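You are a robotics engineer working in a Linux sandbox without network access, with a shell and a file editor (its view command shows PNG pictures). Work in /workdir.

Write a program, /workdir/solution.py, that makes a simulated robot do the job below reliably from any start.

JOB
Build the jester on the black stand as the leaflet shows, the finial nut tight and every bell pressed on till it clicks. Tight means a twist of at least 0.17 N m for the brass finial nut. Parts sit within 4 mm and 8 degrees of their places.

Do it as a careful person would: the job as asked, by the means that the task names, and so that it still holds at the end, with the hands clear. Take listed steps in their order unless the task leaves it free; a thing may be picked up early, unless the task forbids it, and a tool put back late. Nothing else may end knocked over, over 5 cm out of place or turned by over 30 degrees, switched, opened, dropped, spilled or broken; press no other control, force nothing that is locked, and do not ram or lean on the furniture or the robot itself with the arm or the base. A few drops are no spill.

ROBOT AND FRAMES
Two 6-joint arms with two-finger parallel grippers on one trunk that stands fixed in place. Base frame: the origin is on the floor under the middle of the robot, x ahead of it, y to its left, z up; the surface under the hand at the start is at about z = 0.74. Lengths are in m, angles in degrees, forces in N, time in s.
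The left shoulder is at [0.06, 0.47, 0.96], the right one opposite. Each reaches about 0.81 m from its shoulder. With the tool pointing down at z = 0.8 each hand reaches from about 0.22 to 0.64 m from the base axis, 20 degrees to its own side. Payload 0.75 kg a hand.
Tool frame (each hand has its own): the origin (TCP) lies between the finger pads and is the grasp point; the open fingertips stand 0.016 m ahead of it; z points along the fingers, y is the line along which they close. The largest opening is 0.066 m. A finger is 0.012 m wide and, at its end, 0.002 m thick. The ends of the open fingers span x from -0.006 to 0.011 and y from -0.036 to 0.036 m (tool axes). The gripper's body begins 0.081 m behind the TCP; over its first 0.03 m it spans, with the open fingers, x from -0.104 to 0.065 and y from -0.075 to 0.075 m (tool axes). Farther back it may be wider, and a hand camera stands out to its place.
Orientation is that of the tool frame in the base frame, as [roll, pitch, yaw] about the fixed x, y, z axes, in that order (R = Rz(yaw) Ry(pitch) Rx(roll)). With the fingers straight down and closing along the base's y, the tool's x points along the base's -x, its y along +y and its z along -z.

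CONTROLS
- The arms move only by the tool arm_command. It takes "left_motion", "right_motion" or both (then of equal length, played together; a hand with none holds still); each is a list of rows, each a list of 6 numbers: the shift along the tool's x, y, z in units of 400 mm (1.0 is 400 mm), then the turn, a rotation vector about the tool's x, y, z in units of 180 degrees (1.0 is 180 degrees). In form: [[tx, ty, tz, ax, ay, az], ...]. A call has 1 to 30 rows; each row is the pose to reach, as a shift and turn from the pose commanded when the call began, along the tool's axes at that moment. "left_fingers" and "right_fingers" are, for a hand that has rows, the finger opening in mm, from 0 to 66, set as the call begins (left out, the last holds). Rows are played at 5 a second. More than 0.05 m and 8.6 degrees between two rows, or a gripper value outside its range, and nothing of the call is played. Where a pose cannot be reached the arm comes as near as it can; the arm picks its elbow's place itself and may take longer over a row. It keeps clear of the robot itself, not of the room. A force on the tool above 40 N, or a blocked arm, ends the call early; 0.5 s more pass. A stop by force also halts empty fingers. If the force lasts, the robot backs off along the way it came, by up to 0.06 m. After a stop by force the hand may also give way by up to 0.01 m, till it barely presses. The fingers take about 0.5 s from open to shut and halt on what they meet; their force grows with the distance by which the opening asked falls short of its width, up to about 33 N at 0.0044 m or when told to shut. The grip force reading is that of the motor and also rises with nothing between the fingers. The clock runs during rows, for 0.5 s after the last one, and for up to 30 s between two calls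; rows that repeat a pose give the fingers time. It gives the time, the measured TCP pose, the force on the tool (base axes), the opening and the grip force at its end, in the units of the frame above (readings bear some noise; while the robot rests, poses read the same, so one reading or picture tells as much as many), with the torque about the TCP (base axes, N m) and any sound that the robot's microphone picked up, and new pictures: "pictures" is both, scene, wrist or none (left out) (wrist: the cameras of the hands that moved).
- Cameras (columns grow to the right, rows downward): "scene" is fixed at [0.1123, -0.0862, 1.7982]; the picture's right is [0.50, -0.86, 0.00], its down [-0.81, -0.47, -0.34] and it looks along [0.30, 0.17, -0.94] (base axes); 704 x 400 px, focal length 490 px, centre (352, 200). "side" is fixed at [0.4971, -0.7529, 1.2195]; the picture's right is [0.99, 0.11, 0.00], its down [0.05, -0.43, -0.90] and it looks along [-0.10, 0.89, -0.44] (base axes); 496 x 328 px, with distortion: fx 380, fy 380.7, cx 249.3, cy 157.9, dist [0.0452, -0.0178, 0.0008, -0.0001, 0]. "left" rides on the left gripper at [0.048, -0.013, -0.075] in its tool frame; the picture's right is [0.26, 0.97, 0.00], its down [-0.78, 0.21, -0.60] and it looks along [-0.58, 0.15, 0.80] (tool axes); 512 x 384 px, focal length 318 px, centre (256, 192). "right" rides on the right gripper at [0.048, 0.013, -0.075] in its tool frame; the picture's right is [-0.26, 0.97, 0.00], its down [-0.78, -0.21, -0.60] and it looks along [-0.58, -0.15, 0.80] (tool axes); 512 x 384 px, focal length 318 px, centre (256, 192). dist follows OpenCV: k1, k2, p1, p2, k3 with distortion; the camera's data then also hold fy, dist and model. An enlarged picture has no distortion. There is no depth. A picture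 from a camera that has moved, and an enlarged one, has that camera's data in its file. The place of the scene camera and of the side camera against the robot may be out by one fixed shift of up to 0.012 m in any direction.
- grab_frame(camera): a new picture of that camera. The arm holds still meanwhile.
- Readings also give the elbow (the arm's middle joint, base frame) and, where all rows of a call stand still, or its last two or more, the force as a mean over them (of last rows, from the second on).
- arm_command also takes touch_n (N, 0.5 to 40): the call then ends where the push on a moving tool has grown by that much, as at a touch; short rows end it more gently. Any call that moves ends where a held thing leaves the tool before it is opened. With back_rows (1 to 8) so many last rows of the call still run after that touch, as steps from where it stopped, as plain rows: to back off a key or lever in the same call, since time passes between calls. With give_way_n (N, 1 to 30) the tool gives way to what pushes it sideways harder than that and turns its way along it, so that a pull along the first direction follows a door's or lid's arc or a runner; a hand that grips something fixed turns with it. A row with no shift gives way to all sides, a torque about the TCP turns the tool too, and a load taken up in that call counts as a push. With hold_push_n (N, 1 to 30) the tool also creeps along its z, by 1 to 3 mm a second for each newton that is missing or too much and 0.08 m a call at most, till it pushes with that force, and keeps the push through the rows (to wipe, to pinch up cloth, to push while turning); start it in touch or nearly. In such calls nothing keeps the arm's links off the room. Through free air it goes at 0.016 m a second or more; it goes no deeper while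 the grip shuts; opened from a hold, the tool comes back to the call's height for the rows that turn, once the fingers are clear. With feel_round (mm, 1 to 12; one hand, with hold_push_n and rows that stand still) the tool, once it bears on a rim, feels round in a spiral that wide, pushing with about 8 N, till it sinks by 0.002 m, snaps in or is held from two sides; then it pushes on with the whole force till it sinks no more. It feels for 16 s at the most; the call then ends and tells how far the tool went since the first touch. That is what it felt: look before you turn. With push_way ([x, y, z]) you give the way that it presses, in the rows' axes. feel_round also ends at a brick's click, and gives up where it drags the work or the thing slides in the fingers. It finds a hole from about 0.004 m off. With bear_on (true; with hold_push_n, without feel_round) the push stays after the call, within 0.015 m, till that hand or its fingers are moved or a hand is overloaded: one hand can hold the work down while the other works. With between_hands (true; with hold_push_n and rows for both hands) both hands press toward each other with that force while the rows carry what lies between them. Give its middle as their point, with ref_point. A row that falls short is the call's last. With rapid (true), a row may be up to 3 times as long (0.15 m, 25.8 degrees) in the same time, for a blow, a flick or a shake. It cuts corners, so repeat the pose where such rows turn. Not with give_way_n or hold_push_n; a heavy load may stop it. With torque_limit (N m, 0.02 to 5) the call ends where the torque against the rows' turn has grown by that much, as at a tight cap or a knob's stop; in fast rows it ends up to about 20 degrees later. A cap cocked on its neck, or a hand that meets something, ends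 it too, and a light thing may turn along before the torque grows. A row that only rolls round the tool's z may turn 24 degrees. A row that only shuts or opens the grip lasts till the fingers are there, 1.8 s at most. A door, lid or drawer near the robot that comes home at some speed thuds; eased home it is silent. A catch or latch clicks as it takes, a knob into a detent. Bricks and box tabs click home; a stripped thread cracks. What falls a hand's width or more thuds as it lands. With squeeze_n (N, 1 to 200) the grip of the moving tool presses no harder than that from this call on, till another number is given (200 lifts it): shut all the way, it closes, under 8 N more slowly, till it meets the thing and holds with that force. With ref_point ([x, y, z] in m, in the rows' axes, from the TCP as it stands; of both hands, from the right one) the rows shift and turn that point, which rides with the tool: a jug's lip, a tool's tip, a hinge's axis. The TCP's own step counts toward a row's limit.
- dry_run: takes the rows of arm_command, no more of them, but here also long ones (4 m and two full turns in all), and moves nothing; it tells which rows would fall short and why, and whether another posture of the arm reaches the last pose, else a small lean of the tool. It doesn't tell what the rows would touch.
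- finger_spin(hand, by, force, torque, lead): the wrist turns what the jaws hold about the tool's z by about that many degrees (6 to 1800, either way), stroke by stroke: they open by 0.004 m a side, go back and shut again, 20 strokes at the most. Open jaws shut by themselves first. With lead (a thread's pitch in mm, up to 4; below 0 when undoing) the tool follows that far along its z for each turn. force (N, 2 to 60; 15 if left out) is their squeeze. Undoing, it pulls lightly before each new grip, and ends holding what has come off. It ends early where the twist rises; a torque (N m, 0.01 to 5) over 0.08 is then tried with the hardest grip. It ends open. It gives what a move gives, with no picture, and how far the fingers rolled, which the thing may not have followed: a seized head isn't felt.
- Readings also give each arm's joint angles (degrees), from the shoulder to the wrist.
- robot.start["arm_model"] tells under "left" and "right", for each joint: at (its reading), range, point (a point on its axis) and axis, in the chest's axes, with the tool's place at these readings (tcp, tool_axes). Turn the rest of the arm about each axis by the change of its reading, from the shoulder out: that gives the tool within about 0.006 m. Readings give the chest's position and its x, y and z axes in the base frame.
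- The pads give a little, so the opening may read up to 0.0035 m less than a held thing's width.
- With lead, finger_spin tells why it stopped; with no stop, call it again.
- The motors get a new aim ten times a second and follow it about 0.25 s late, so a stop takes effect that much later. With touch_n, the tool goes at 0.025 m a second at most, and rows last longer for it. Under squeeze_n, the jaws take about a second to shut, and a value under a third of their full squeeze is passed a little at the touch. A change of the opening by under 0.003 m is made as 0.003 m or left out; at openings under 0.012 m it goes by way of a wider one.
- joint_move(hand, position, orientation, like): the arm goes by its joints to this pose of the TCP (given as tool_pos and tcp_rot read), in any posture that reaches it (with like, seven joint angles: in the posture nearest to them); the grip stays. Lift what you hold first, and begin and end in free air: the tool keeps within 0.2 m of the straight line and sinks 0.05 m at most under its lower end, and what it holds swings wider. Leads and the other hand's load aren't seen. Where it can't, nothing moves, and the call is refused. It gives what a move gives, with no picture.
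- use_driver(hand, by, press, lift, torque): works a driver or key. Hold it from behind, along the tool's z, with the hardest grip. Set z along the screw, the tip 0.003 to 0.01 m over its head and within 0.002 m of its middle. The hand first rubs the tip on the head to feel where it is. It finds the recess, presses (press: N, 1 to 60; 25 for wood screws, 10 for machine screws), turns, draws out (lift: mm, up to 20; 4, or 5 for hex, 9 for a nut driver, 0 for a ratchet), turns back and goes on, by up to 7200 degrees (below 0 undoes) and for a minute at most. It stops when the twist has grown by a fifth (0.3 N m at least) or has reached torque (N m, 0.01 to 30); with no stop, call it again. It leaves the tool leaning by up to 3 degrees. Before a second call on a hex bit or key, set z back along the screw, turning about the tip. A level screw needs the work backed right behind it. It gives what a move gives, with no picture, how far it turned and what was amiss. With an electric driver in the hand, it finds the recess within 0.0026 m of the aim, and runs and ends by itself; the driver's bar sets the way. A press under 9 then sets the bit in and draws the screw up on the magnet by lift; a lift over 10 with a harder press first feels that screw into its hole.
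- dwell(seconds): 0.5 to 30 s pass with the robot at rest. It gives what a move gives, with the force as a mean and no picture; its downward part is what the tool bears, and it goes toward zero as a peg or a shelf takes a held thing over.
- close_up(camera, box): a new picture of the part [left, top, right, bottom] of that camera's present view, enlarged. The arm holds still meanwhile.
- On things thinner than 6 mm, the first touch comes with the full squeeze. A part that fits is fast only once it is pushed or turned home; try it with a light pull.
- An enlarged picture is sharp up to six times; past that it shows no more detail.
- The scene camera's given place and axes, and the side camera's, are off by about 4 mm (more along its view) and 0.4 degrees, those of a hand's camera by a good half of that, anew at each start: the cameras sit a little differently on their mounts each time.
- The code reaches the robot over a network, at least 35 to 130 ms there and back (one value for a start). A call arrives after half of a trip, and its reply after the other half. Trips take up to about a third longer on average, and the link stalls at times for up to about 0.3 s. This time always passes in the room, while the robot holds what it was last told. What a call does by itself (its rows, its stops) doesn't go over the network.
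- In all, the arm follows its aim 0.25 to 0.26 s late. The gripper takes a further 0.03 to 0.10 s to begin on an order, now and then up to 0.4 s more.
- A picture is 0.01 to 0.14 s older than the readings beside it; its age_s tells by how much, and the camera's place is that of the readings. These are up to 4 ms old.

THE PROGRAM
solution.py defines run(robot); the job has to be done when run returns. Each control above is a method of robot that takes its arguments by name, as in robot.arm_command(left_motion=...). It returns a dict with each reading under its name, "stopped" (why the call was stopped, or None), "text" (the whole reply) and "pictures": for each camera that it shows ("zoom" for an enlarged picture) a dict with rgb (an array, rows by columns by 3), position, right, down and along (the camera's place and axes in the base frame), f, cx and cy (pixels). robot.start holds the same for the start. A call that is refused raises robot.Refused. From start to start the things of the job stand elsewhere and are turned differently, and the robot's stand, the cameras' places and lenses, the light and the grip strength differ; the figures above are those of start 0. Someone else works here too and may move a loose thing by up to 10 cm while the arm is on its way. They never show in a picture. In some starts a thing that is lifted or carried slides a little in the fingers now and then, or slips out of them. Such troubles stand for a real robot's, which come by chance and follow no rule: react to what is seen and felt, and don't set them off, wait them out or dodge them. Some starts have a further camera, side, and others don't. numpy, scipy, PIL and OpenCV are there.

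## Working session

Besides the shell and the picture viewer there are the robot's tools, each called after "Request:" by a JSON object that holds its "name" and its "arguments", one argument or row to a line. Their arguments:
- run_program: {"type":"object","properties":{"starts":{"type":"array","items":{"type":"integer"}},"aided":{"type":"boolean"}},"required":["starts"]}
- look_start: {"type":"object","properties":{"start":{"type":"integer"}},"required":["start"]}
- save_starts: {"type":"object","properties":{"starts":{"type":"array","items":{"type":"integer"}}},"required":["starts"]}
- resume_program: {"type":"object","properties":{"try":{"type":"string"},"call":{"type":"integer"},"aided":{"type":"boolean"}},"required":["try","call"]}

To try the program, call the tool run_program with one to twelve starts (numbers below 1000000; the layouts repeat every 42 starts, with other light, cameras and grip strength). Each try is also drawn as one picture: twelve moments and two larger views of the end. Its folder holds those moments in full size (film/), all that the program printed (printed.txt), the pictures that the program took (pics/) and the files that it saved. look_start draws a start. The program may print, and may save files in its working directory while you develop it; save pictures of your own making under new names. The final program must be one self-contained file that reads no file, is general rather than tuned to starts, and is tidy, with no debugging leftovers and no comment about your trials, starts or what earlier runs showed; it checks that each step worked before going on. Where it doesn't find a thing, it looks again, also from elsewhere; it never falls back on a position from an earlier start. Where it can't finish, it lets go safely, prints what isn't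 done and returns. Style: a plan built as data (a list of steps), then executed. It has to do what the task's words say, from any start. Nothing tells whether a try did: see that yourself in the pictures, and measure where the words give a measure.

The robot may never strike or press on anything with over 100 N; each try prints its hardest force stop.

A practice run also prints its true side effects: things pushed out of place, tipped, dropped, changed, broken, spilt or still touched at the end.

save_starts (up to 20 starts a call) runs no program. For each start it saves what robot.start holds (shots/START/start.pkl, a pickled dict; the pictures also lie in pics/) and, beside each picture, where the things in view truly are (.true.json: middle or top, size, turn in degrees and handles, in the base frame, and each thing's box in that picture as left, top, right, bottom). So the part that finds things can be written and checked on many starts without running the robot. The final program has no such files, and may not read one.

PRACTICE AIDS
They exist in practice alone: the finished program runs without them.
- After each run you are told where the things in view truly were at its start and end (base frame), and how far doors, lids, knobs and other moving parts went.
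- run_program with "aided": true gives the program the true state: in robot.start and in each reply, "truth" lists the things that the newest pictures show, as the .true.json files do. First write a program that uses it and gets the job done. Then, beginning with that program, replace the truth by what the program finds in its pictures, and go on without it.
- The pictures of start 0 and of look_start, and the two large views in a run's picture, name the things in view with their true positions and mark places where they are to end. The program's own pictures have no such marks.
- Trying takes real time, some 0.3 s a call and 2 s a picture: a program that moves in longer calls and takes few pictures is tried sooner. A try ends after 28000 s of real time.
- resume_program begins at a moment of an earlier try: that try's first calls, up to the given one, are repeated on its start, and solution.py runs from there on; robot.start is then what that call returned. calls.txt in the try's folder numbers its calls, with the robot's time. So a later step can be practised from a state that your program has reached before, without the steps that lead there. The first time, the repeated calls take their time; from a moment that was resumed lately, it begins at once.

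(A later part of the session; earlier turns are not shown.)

```bash
cd /workdir && wc -l src/*.py && cat src/l_fitting.py src/m_nut.py src/n_plan.py
```

```text
   115 src/a_geometry.py
   297 src/b_shapes.py
   117 src/c_chain.py
   196 src/d_picture.py
   147 src/e_fit.py
   169 src/f_arm.py
   197 src/g_bench.py
   169 src/h_search.py
   148 src/i_handling.py
    93 src/j_survey.py
   135 src/k_hands.py
   153 src/l_fitting.py
   105 src/m_nut.py
   130 src/n_plan.py
  2171 total


# ---------------------------------------------------------------- fitting things on

def tip_of(kind):
    """The point of a thing that meets its host first."""
    return -TENON * MM * Z * (kind in HORNS)


class Guide:
    """Moves a held thing along the vertical through its seat; heights count from there."""

    def __init__(self, bench, arm, seat):
        self.bench, self.arm, self.seat = bench, arm, seat
        self.tip = tip_of(arm.held.kind)
        self.offset, self.spin = np.zeros(3), 0.

    @property
    def point(self):
        return carry(self.arm.grip, self.tip)

    @property
    def miss(self):
        return carry(self.arm.pose, self.point) - carry(self.seat, self.tip)

    @property
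    def height(self):
        return self.miss[2]

    def tool(self, height):
        return shift(self.offset + height * Z) @ self.seat @ turn(Z, self.spin) @ inverse(self.arm.grip)

    def press(self, force):
        self.arm.exert(self.arm.chain.joints(self.tool(self.height)), self.point, np.outer([-force] * 3, Z))

    def sink(self, height, stride, forces=(6,)):
        """Goes down stride by stride, pressing where the thing hangs back; False if it is held up."""
        goal = self.height
        while goal > height:
            goal = max(height, min(goal, self.height) - stride)
            self.arm.glide(self.tool(goal), max(2 * MM, stride / 5))
            if self.height > goal + 2.5 * MM:
                for force in forces:
                    self.press(force)
                    if self.height < goal + 1.4 * MM:
                        break
                else:
                    return False
        return True

    def enter(self, entry):
        """Gets the thing started: where it lands on the rim, it is lifted and tried at the next likeliest place."""
        places = lattice(*[np.arange(-4, 4.1, 0.25) * MM] * 2, [0])
        belief, drift = np.exp(-dot(places, places) / (2 * (1.3 * MM) ** 2)), np.zeros(3)
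        for peck in range(12):
            self.offset = places[belief.argmax()] - drift
            self.arm.settle(self.tool(entry + 2.5 * MM), -Z, self.point)
            if self.sink(max(0, entry - 22 * MM), 8 * MM if entry < 8 * MM else 5 * MM):
                return
            belief *= 1 - 0.9 * np.exp(-(norm((places - self.miss)[:, :2], axis=1) / (1.1 * MM)) ** 4)
            drift += 0.5 * (self.miss * [1, 1, 0] - self.offset - drift)
            if self.height < entry - 5 * MM:
                self.spin = (-1) ** peck * 4 * DEG
            self.arm.glide(self.tool(entry + 9 * MM), 3 * MM)
            check_grip(self.bench, self.arm)
        raise Setback('the %s does not go on' % self.arm.held.kind.name)


def slide_home(guide, entry):
    guide.enter(entry)
    if not guide.sink(0, 15 * MM, (6, 12, 18, 25)):
        raise Setback('the %s jams' % guide.arm.held.kind.name)
    for force in (6, 12):
        guide.press(force)


def click_on(guide, entry):
    """Presses ever harder, rocking the bell: its host tips under the push, and it only clicks when in line."""
    arm = guide.arm
    arm.heard = ''
    guide.enter(entry)
    for force, rocking in ((7, 0), (11, 0), (14, 0), (17, 0), (17, 4), (20, 0), (20, 5), (23, 5), (26, 6), (29, 6), (32, 7)):
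        sideways = np.r_[ring_of(rocking, 8 if rocking else 1), np.zeros((2, 2))]
        arm.exert(arm.q, PINCH, np.c_[sideways, [-force] * len(sideways)])
        if re.search('snap|click', arm.heard):
            return
    raise Setback('the %s does not click' % arm.held.kind.name)


def follow_host(bench, host, pictures):
    """Notes where whole pictures show a built thing; tells whether they do."""
    tilt = 0 if host.kind is STAND else 2
    freedom = free([2.5 * MM, 2.5 * MM, tilt * MM], [tilt, tilt, 2 * tilt], about=host.middle - origin(host.pose))
    seen = bench.refit(host, freedom, pictures)
    if seen.share > 0.45 * host.kind.clarity:
        bench.move(host, seen.pose)
    return seen.share > 0.45 * host.kind.clarity


def follow_stand(bench, pictures):
    """Finds the stand with all that is on it in whole pictures, going out from where it was."""
    stand = bench.those(STAND)[0]
    before, steps = stand.pose, np.arange(-8, 9) * 13 * MM
    base = next((ruff for ruff in bench.those(RUFF) if ruff.host), stand)
    for step in sorted(lattice(steps, steps, [0]), key=norm):
        bench.move(stand, shift(step) @ before)
        for _ in range(2):
            seen = bench.refit(base, free([4 * MM, 4 * MM, 0], [0, 0, 6 * (base is not stand)]), pictures)
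            bench.move(stand, seen.pose @ inverse(base.pose) @ stand.pose)
        if seen.share > 0.5 * base.kind.clarity:
            return
    bench.move(stand, before)


def sight_host(bench, arm, host, mouth):
    """Measures where a built thing is, above all round its point that is to take the next one."""
    kind = host.kind
    for _ in range(2):
        point = carry(host.pose, mouth)
        whole, close = bench.views(arm, host, 42, point, 0.03 if kind is STAND else 0.022)
        if not follow_host(bench, host, whole):
            follow_stand(bench, whole)
        elif norm(carry(host.pose, mouth) - point) < 8 * MM:
            break
    freedom = free([1.2 * MM, 1.2 * MM, 0.7 * MM], [0, 0, 6 * (kind is STAND)])
    starts = host.pose @ turn(Z, np.arange(-45, 45, 15) * DEG) if kind is STAND else [host.pose]
    seen = max((fit(kind.shape, pose, freedom, close, bench.bodies(host)) for pose in starts), key=lambda f: f.length)
    if seen.share < 0.4 * kind.clarity:
        raise Setback('the %s is not where it was' % kind.name)
    bench.move(host, seen.pose)


def check_host(bench, arm, host, mouth):
    """A last look from over the seat, past the held thing."""
    picture = bench.shoot(arm) if host.kind is STAND else bench.shoot(arm, carry(host.pose, mouth), 0.022)
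    picture.slack = 0.05 * MM
    seen = bench.refit(host, free([MM, MM, 0.5 * MM], 0), [picture])
    if seen.share > 0.5 * host.kind.clarity and host.kind is not STAND:
        bench.move(host, seen.pose)
    elif seen.share < 0.25 * host.kind.clarity and seen.length > 0.05 * seen.share:
        raise Setback('the %s has moved' % host.kind.name)


def is_seated(bench, arm, thing, host, seat):
    """Looks whether a thing is on its seat; notes its pose if it is near."""
    thing.pose = host.pose @ seat
    whole, close = bench.views(arm, thing, 45)
    follow_host(bench, host, whole)
    thing.pose = seat = host.pose @ seat
    seen = bench.refit(thing, free([1.5 * MM, 1.5 * MM, 3 * MM], 3, about=thing.middle - origin(seat)), close)
    off = gap(seat, seen.pose) * np.r_[[1] * 5, thing.kind.symmetry != ROUND]
    thing.pose = seen.pose
    return seen.share > 0.45 * thing.kind.clarity and norm(off[:3]) < 3.5 * MM and norm(off[3:]) < 10 * DEG


# ---------------------------------------------------------------- the nut

LEAD = 1 * MM / (2 * np.pi)
TIGHT = 0.25
TURNING_GRASPS = round_grasps(25, 9.5, 4.5, [0])


class Turner:
    """Turns the nut about the post's axis in strokes, the hand leaning if it cannot stand upright there."""

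    def __init__(self, bench, arm):
        self.bench, self.arm = bench, arm
        (self.stand,), (self.crown,), (self.nut,) = map(bench.those, (STAND, CROWN, NUT))
        room, angles, options = Room(bench, arm, bench.bodies(self.nut)), np.arange(0, -720, -7.5) * DEG, []
        for grasp in TURNING_GRASPS:
            lean = abs(grasp.frame[0, 2])
            self.grasp = shift(-grasp.frame[0, 3] * (lean < 0.01) * X) @ grasp.frame
            q = self.joints(angles)
            costs = np.where((leeway(q) > 4 * DEG) & (room.clearance(q, grasp.opening) > MM), strain(q), np.inf)
            for count in (25, 19, 14, 10, 7):
                means = np.lib.stride_tricks.sliding_window_view(costs, count).mean(1)
                options.append((0.5 * means.min() + 4 * lean + 30 / count, self.grasp, angles[means.argmin():][:count]))
        self.cost, self.grasp, self.angles = cheapest(options)

    def tools(self, angles, heights=0.):
        return shift(origin(self.nut.pose) + np.multiply.outer(heights, Z)) @ turn(Z, angles) @ self.grasp

    def joints(self, angles, heights=0.):
        return self.arm.chain.joints(self.tools(angles, heights))

    def look(self):
        """Sees where the crown is now; returns the nut's height over it."""
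        bench, crown, nut = self.bench, self.crown, self.nut
        picture = bench.shoot(self.arm, origin(nut.pose), 0.036)
        seen = bench.refit(crown, free([1.2 * MM, 1.2 * MM, 0], 0), [picture])
        if seen.share < 0.45 * CROWN.clarity:
            raise Setback('the crown is not where it was')
        bench.move(self.stand, seen.pose @ inverse(crown.pose) @ self.stand.pose)
        nut.pose = shift(np.r_[crown.pose[:2, 3], nut.pose[2, 3]])
        nut.pose = bench.refit(nut, free([0, 0, 0.6 * MM], 0), [picture]).pose
        return nut.pose[2, 3] - crown.pose[2, 3] - CROWN_HOLE[2] * MM

    def grip(self, squeeze):
        """Takes hold of the nut at the start of a stroke; returns how far it still has to go down."""
        height = self.look()
        self.arm.settle(self.tools(self.angles[0]), -Z, within=0.6 * MM)
        self.arm.fingers(0, 6, squeeze_n=squeeze)
        if self.arm.width < 18 * MM:
            raise Setback('the fingers missed the nut')
        return height

    def turn(self, angles):
        """Turns through the angles; returns the twist that the motors then bear, their friction included."""
        arm = self.arm
        angles = np.r_[angles, angles[-1], angles[-1] - DEG]
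        path = self.joints(angles)
        arm.play(arm.led(path[:-1]))
        return -arm.wrench @ gap(*arm.chain.tool(path[-2:], true=False)) / DEG

    def turn_back(self):
        arm = self.arm
        arm.play([arm.aim] * 3, TURNING_GRASPS.opening[0], squeeze_n=200)
        arm.learn(arm.goal)
        arm.play(arm.led(self.joints(self.angles[::-1], MM)))
        arm.take_aim()

    def run_down(self):
        """Turns with a light grip until the fingers slip on the seated nut; returns the twist of free turning."""
        descent = LEAD * np.ptp(self.angles)
        twists, to_go = [], np.inf
        while to_go > -0.3 * MM:
            height = self.grip(7)
            to_go = (min(height, to_go) if height < 0.8 * MM else height) - descent
            twists.append(self.turn(self.angles[:1] - 4 * DEG))
            self.turn(self.angles[1:])
            self.turn_back()
            if len(twists) * descent > 10 * MM:
                raise Setback('the nut does not go down')
        return np.median(twists)

    def tighten(self, free_twist):
        for _ in range(4):
            self.grip(200)
            twists = [0, 0]
            for angle in np.arange(*self.angles[[0, -1]], -1.5 * DEG):
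                twists.append(self.turn([angle]) - free_twist)
                if np.median(twists[-3:]) > TIGHT:
                    return print('The nut is tight with %.2f N m' % np.median(twists[-3:]))
            self.turn_back()
        raise Setback('the nut does not get tight')


def screw_tight(bench, place, stand):
    turner = min((Turner(bench, arm) for arm in bench.arms), key=lambda turner: turner.cost)
    if turner.cost == np.inf:
        raise Setback('neither hand has room to turn the nut')
    arm = turner.arm
    sight_host(bench, arm, turner.crown, origin(stand.pose @ place.seat))
    tool = turner.tools(turner.angles[0])
    bench.travel(arm, arm.chain.joints(backed(tool, STAND_OFF)), TURNING_GRASPS.opening[0])
    arm.glide(backed(tool, 3 * MM))
    turner.tighten(turner.run_down())
    let_go(arm)


# ---------------------------------------------------------------- the plan

@dataclass
class Place:
    """A seat for a kind of thing in its host's frame; entry: the height over it at which the two first meet."""
    kind: Kind
    host: Kind
    seat: np.ndarray
    entry: float
    fasten: object = slide_home


@dataclass
class Step:
    words: str
    action: object
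    places: list


def on_post(kind, height):
    return [Place(kind, STAND, shift(height * MM * Z), (POST_TOP - height) * MM)]


def loose(bench, kind):
    """The handiest loose thing of a kind."""
    if all(thing.host for thing in bench.those(kind)):
        look_for(bench, kind)
    return min((thing for thing in bench.those(kind) if not thing.host),
               key=lambda thing: thing.tries + norm(thing.middle - bench.nearest_arm(thing.middle).chain.shoulder))


def measure_stand(bench):
    """Finds out how the square post is turned."""
    stand = loose(bench, STAND)
    _, close = bench.views(bench.nearest_arm(stand.middle), stand, 45, carry(stand.pose, 0.14 * Z), 0.025)
    seen = best_fit(STAND, look_alikes(STAND, stand.pose), 2.5 * MM, 10, close, bench.bodies(stand))
    if seen.share < 0.55 * STAND.clarity:
        bench.forget(stand)
    stand.pose = seen.pose


def fit_one(bench, place, host):
    """Fetches one thing, fastens it in its place and sees that it is there."""
    thing, rise = loose(bench, place.kind), place.entry + 0.016
    thing.tries += 1
    turns = place.seat @ spins(max(thing.kind.symmetry, STAND.symmetry * (place.host is STAND)))
    mouth = carry(place.seat, tip_of(thing.kind) + place.entry * Z)
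    arm = fetch(bench, thing, host.pose @ turns, rise, lambda arm: sight_host(bench, arm, host, carry(host.pose, mouth)))
    cost, seat = Holds(bench, arm, thing, present_grasp(arm), host.pose @ turns, rise).best(0)
    if cost == np.inf:
        raise Setback('the %s cannot be seated as it is held' % thing.kind.name)
    bench.travel(arm, arm.chain.joints(shift(rise * Z) @ seat @ inverse(arm.grip)))
    check_grip(bench, arm)
    place.fasten(Guide(bench, arm, seat), place.entry)
    arm.ease()
    let_go(arm)
    if thing.kind is HEAD:
        host.pose = seat @ inverse(place.seat)
    if not is_seated(bench, arm, thing, host.pose @ place.seat):
        raise Setback('the %s is not in its place' % thing.kind.name)
    thing.host = host


PLAN = [
    Step('put the ruff on the post', fit_one, on_post(RUFF, 38)),
    Step('press the silver bells on the ruff', fit_one,
         [Place(SILVER_BELL, RUFF, shift(at * MM), PIN_LENGTH * MM, click_on) for at in RUFF_PINS]),
    Step('put the frill on the post', fit_one, on_post(FRILL, 54)),
    Step('put the head on the post', fit_one, on_post(HEAD, 67)),
    Step('put the crown on the post', fit_one, on_post(CROWN, 123)),
    Step('set the nut on the thread', fit_one, on_post(NUT, 151)),
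    Step('screw the nut tight', screw_tight, on_post(NUT, 145)),
    Step('stand the horns in the crown', fit_one,
         [Place(kind, CROWN, spin @ shift(CROWN_HOLE * MM), TENON * MM) for kind, spin in zip(HORNS * 2, spins(4))]),
    Step('press the gold bells on the horns', fit_one,
         [Place(GOLD_BELL, horn, shift(HORN_PIN * MM), PIN_LENGTH * MM, click_on) for horn in HORNS]),
]


def free_hands(bench):
    """After a setback: backs off, and sets down what is still held."""
    for arm in sorted(bench.arms, key=lambda arm: bool(arm.held)):
        if arm.held and arm.width < 3 * MM:
            thing, arm.held = arm.held, None
            bench.forget(thing)
        arm.ease()
        if arm.held:
            arm.glide(shift(lift_for(bench, arm.held) * Z) @ arm.pose)
            set_down(bench, arm, bench.other(arm))
        elif Room(bench, arm).clearance(arm.q, arm.width) < 0.012:
            let_go(arm)
        arm.take_aim()


def persist(bench, action, *arguments, tries=7):
    """Does something, starting afresh after each setback; tells whether it got done."""
    for _ in range(tries):
        try:
            action(bench, *arguments)
            return True
        except (Setback, bench.robot.Refused) as setback:
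            print('Setback:', setback)
        for _ in range(3):
            try:
                free_hands(bench)
                break
            except (Setback, bench.robot.Refused) as setback:
                print('Setback:', setback)
    return False


def carry_out(bench, step):
    """Fills a step's places, the farthest first, as the nearer things would be in the way."""
    shoulder = bench.nearest_arm(bench.those(STAND)[0].middle).chain.shoulder
    jobs = [(place, host) for place in step.places for host in bench.those(place.host)]
    jobs.sort(key=lambda job: -norm(origin(job[1].pose @ job[0].seat) - shoulder))
    return all(persist(bench, step.action, *job) for job in jobs)


def run(robot):
    bench, to_do = Bench(robot), list(PLAN)
    if persist(bench, survey, tries=2) and persist(bench, measure_stand):
        while to_do and carry_out(bench, to_do[0]):
            print('Done:', to_do.pop(0).words)
    for arm in bench.arms:
        persist(bench, Bench.park, arm, tries=2)
    for step in to_do:
        print('Not done:', step.words)
```

```bash
cd /workdir && cat src/f_arm.py src/k_hands.py
```

```text
# ---------------------------------------------------------------- driving an arm

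STIFFNESS = np.array([160, 250, 230, 75, 75, 10])


class Arm:
    """Moves one arm along joint paths, making up for the friction in its joints."""

    def __init__(self, robot, side):
        self.robot, self.side = robot, side
        start = robot.start
        mount = inverse(self.read_pose(start)) @ stated_pose(start['pictures'][side])
        self.chain = Chain(start['arm_model'][side], np.round(start['chest position'], 3), mount)
        self.held = self.grip = None
        self.heard = ''
        self.note(start)
        self.aim = self.q
        self.lag = np.zeros(6)
        self.bias = np.zeros((2, 6))
        self.forward = np.ones(6, int)
        self.gain = np.ones(3)
        self.sightings = []

    def read_pose(self, reply):
        angles = Rotation.from_euler('xyz', reply[self.side + '_tcp_rot'], degrees=True)
        return frame(angles.as_rotvec(), reply[self.side + '_tool_pos'])

    def note(self, reply):
        self.reply = reply
        self.q = self.chain.read_joints(self.read_pose(reply))
        self.width = reply[self.side + '_gripper_width']
        self.force = np.array(reply.get(self.side + '_mean force', reply[self.side + '_force']))
        self.wrench = np.r_[self.force, reply[self.side + '_torque']]
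        self.heard += str(reply.get('heard', ''))
        if self.held:
            self.held.pose = self.pose @ self.grip

    @property
    def pose(self):
        return self.chain.tool(self.q)

    def take_aim(self):
        """Commands the aim outright: rows only add to the commanded pose, which a row that falls short changes."""
        pose = self.chain.tool(self.aim, true=False)
        self.note(self.robot.joint_move(
            hand=self.side, position=origin(pose).tolist(), like=self.reply[self.side + '_joint angles'],
            orientation=Rotation.from_matrix(pose[:3, :3]).as_euler('xyz', degrees=True).tolist()))

    def play(self, aims, opening=None, **options):
        """Sends joint aims as rows."""
        aims = self.paced([self.aim] + list(aims), 0.045, 8 * DEG)
        if opening is not None:
            options[self.side + '_fingers'] = float(np.clip(opening / MM, 0, 66))
        for first in range(0, len(aims), 30):
            batch = aims[first:first + 30]
            moves = inverse(self.chain.tool(self.aim, true=False)) @ self.chain.tool(batch, true=False)
            options[self.side + '_motion'] = np.hstack([origin(moves) / 0.4, rotvec_of(moves) / np.pi]).tolist()
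            self.note(self.robot.arm_command(**options))
            self.aim = batch[-1]
            if self.reply['stopped']:
                self.aim, self.lag = self.q, np.zeros(6)
                raise Setback('the %s arm was stopped: %s' % (self.side, self.reply['stopped']))

    def paced(self, path, length, angle):
        """The path after its first point, in steps no longer than given."""
        steps = []
        for a, b in zip(path, path[1:]):
            poses = self.chain.tool(np.linspace(a, b, 9))
            pieces = 8 * gap(poses[:-1], poses[1:])
            count = max(norm(pieces[:, :3], axis=1).max() / length, norm(pieces[:, 3:], axis=1).max() / angle,
                        abs(b - a).max() / angle)
            steps.extend(np.linspace(a, b, int(count) + 2)[1:])
        return np.array(steps)

    def dead_band(self, q):
        """How far the aim leads each joint when it turns backward, and when it turns forward."""
        frames = self.chain.frames(q)
        load = norm(((origin(frames[3]) + origin(frames[6])) / 2 - self.chain.shoulder)[:2])
        return np.array([[-0.16, -0.9 - 3.1 * load, -0.75, -0.2, -0.18, -0.2],
                         [0.16, -0.17, -0.05, 0.2, 0.18, 0.2]]) * DEG + self.bias

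    @property
    def goal(self):
        """The joint angles last asked for."""
        return self.aim - self.lag

    def led(self, path):
        """Aims that make the joints follow the path in spite of their friction, and not creep where they rest."""
        aims, last, rested = [], self.goal, 0
        for q in path:
            rested, band = np.where(abs(q - last) > 1e-5, 0, rested + 1), self.dead_band(q)
            self.forward = np.where(rested, self.forward, q > last)
            self.lag = np.select([rested == 0, rested > 3], [band[self.forward, range(6)], band.mean(0)], self.lag)
            aims.append(q + self.lag)
            last = q
        return aims

    def follow(self, path, pace=0.04, **options):
        """Goes through the joint angles of the path, slowing down at each."""
        steps, last = [], self.goal
        for q in path:
            leg = np.r_[[last], self.paced([last, q], pace, 7 * DEG)]
            steps += list(leg[1:-1]) + [q + share * (leg[-2] - q) for share in (0.4, 0.1, 0)]
            last = q
        return self.play(self.led(steps + [last] * 2), **options)

    def line(self, end, count=4):
        """Joint angles along the straight way from the pose last asked for, as far as the joints allow."""
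        start = self.chain.tool(self.goal)
        path = self.chain.joints(nudged(start, np.linspace(0, 1, count + 1)[1:, None] * gap(start, end)))
        return np.clip(path, JOINT_LIMITS[0] - 4 * DEG, JOINT_LIMITS[1] + 4 * DEG)

    def glide(self, end, pace=0.005, **options):
        path = self.line(end, int(norm(origin(end - self.chain.tool(self.goal))) / pace) + 2)
        easing = [path[-1] + share * (path[-2] - path[-1]) for share in (0.4, 0.1, 0)]
        return self.play(self.led(list(path[:-1]) + easing), **options)

    def slide(self, by, pace=0.005, **options):
        return self.glide(shift(by) @ self.chain.tool(self.goal), pace, **options)

    def fingers(self, opening, rows=4, **options):
        """Stays where it is, pushing on nothing, and sets the fingers."""
        self.lag = self.dead_band(self.q).mean(0)
        self.play([self.q + self.lag] * rows, opening, **options)

    def ease(self):
        self.fingers(None, 2)

    def top_up(self, pose):
        """Makes up for what the joints have stayed short of a pose."""
        if norm(carry(self.pose, FINGERTIP) - carry(pose, FINGERTIP)) > 0.7 * MM:
            short = self.goal - self.q
            self.lag = self.lag + short * ((short > 0) == self.forward)
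            self.play([self.q + short + self.lag] * 2)

    def exert(self, q, point, forces):
        """Aims so far beyond a posture that a point of the tool, if held there, exerts these forces in turn."""
        lags = self.dead_band(q)[self.forward, range(6)] + forces @ self.chain.jacobian(q, point)[:3] / STIFFNESS
        self.lag = lags[-1]
        self.play(q + lags)

    def learn(self, q):
        """Corrects the dead band by how far the free arm has stopped from a posture."""
        self.bias[self.forward, range(6)] += np.clip(0.6 * (q - self.q), -0.3 * DEG, 0.3 * DEG)

    def settle(self, pose, way, point=FINGERTIP, within=0.4 * MM, tries=5):
        """Closes in on a pose, each joint turning as it will further along the way, till a point is in line."""
        q, onward = self.chain.joints(shift([0 * way, 8 * MM * way]) @ pose)
        if leeway(q) < -4 * DEG:
            raise Setback('the %s arm does not reach there' % self.side)
        least = np.array([0.3, 0.3, 0.4, 0.7, 0.7, 0.8]) * DEG
        run_up = np.where(onward < q - 1e-6, -1, 1) * np.maximum(abs(onward - q), least)
        for _ in range(tries):
            start = list(self.paced([self.goal, q - 1.3 * run_up], 0.008, 4 * DEG))
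            self.play(self.led(start + [q - run_up * share for share in (1.3, 1, 0.6, 0.3, 0.12, 0.03, 0, 0)]))
            self.learn(q)
            miss = carry(self.pose, point) - carry(pose, point)
            if norm(np.cross(miss, way)) < within and abs(miss @ way) < 3 * within:
                break
        return miss

    def bodies(self, q=None, width=None):
        """The shapes of the fingers, the palm and the forearm, each with its pose."""
        frames = self.chain.frames(self.q if q is None else q)
        half = (self.width if width is None else width) / 2
        return ([(FINGERS[side], frames[6] @ shift(side * half * Y)) for side in FINGERS]
                + [(PALM, frames[6]), (FOREARM, frames[3] @ shift(-self.chain.fore * X))])


# ---------------------------------------------------------------- taking, passing and setting down

PINCH = FINGERTIP - 4 * MM * Z


def close_on(bench, arm, thing, grasp, squeeze=200):
    """Takes a last look at a thing, brings the fingers round it and shuts them."""
    kind = thing.kind
    bench.make_way_for(arm)
    arm.fingers(grasp.opening)
    bench.travel(arm, arm.chain.joints(backed(thing.pose @ grasp.frame, STAND_OFF)))
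    bench.sight_grid(arm)
    picture = bench.shoot(arm, thing.middle, kind.shape.radius + 8 * MM)
    metres, degrees = (1.5 * MM, 2.5) if bench.other(arm).held else ([1.5 * MM, 1.5 * MM, 0.3 * MM], [0.7, 0.7, 1.5])
    seen = bench.refit(thing, free(metres, degrees, about=thing.middle - origin(thing.pose)), [picture])
    if seen.share < 0.45 * kind.clarity:
        raise Setback('the %s has moved' % kind.name)
    tool = seen.pose @ grasp.frame
    arm.glide(backed(tool, 0.03))
    arm.settle(backed(tool, 0.02), tool[:3, 2], within=0.6 * MM)
    arm.glide(tool, 3 * MM)
    arm.top_up(tool)
    if norm(carry(arm.pose, FINGERTIP) - carry(tool, FINGERTIP)) > 4 * MM:
        raise Setback('the fingers do not get round the %s' % kind.name)
    arm.fingers(0, 7, squeeze_n=squeeze)
    if arm.width < 0.8 * grasp.width - 3 * MM:
        raise Setback('the fingers missed the %s' % kind.name)
    grip = inverse(arm.pose) @ seen.pose
    arm.held, arm.grip = thing, shift(-carry(grip @ grasp.frame, PINCH)[1] * Y) @ grip


def check_grip(bench, arm):
    """Sees how the held thing sits in the fingers; returns the picture."""
    thing, kind = arm.held, arm.held.kind
    picture = bench.shoot(arm, thing.middle, min(kind.shape.radius + 12 * MM, 0.055))
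    picture.slack = 0.05 * MM

    def refit(rotvec, scale):
        pose = arm.pose @ frame(rotvec, PINCH) @ shift(-PINCH) @ arm.grip
        freedom = free([MM, 0.4 * MM, MM], [2, 3, 2], arm.pose, carry(arm.pose, PINCH) - origin(pose))
        return fit(kind.shape, pose, scale * freedom, [picture], bench.bodies(thing))

    seen = refit(0 * Z, 1)
    if seen.share < 0.9 * kind.clarity:
        turns = lattice([-20, 0, 20], [-40, -20, 0, 20, 40], [-22, 0, 22]) if kind.lean > 90 else np.outer([-12, 0, 12], Y)
        other = max((refit(rotvec * DEG, 3) for rotvec in turns), key=lambda f: f.share * f.length)
        seen = other if other.share > 1.15 * seen.share else seen
    if seen.share < 0.45 * kind.clarity:
        raise Setback('the %s is not made out in the fingers' % kind.name)
    thing.pose, arm.grip = seen.pose, inverse(arm.pose) @ seen.pose
    return picture


def pick_up(bench, arm, thing, grasp, squeeze=200):
    thing.lay, rise = thing.pose, lift_for(bench, thing)
    close_on(bench, arm, thing, grasp, squeeze)
    arm.slide(rise * Z)
    arm.fingers(0, 2, squeeze_n=200)
    check_grip(bench, arm)


def lift_for(bench, thing):
    """How far a thing has to go straight up to be free."""
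    post = carry(bench.those(STAND)[0].pose, POST_TOP * MM * Z) - origin(thing.pose)
    return max(LIFT, post[2] + 0.015) if norm(post[:2]) < 10 * MM else LIFT


def let_go(arm):
    arm.held = None
    arm.fingers(arm.width + 10 * MM)
    arm.glide(backed(arm.pose, STAND_OFF), 4 * MM)


def set_down(bench, arm, next_arm):
    """Sets the held thing down where the arm that takes it next will reach it well."""
    thing = arm.held
    for poses in resting_poses(bench, thing, [arm, next_arm]):
        cost, pose = Holds(bench, arm, thing, present_grasp(arm), poses, LIFT).best(0)
        if cost < np.inf:
            tool = pose @ inverse(arm.grip)
            bench.make_way_for(arm)
            bench.travel(arm, arm.chain.joints(shift(LIFT * Z) @ tool))
            arm.settle(shift(8 * MM * Z) @ tool, -Z, within=1.5 * MM)
            arm.glide(shift(-1.5 * MM * Z) @ tool, 2 * MM)
            return let_go(arm)
    raise Setback('there is no way to set the %s down' % thing.kind.name)


def hand_over(bench, giver, puts):
    thing, taker = giver.held, puts.arm
    cost, pose, grasp = Meeting(bench, thing, present_grasp(giver), puts).best(0)
    if cost == np.inf:
        raise Setback('the %s cannot be passed on as it is held' % thing.kind.name)
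    bench.travel(giver, giver.chain.joints(pose @ inverse(giver.grip)))
    check_grip(bench, giver)
    close_on(bench, taker, thing, grasp)
    let_go(giver)
    check_grip(bench, taker)
    bench.park(giver)


def fetch(bench, thing, seats, rise, sight_seat):
    """Gets a thing into a hand that can seat it, by way of the other hand or the mat if need be; returns that arm."""
    kind = thing.kind
    for _ in range(4):
        inspect(bench, thing)
        picks = {arm: Holds(bench, arm, thing, kind.grasps, thing.pose, lift_for(bench, thing)) for arm in bench.arms}
        puts = {arm: Holds(bench, arm, thing, kind.grasps, seats, rise) for arm in bench.arms}
        put_cost, _, fitter = cheapest((*best_grasp(puts[arm]), arm) for arm in bench.arms)
        if put_cost == np.inf:
            raise Setback('neither hand can bring the %s to its place' % kind.name)
        ways = [(*best_grasp(picks[arm], puts[arm]), arm, arm) for arm in bench.arms]
        reaches = list(picks.values())
        if kind.makeshifts and cheapest(ways)[0] > DETOUR:
            for arm in bench.arms:
                giver = bench.other(arm)
                if picks[giver].costs.min() < np.inf:
                    meeting = Meeting(bench, thing, kind.grasps, puts[arm])
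                    ways.append((*best_grasp(picks[giver], meeting, patience=50), giver, arm))
            reaches += [Holds(bench, arm, thing, kind.makeshifts, thing.pose, LIFT) for arm in bench.arms]
        cost, grasp, picker, arm = cheapest(ways)
        pick_cost, relay_grasp, relay_arm = cheapest((*best_grasp(holds), holds.arm) for holds in reaches)
        if cost < pick_cost + put_cost + DETOUR:
            sight_seat(arm)
            pick_up(bench, picker, thing, grasp)
            if picker is not arm:
                hand_over(bench, picker, puts[arm])
            return arm
        if pick_cost == np.inf:
            raise Setback('neither hand can get hold of the %s' % kind.name)
        pick_up(bench, relay_arm, thing, relay_grasp, 12)
        set_down(bench, relay_arm, fitter)
    raise Setback('the %s does not come to lie handily' % kind.name)
```

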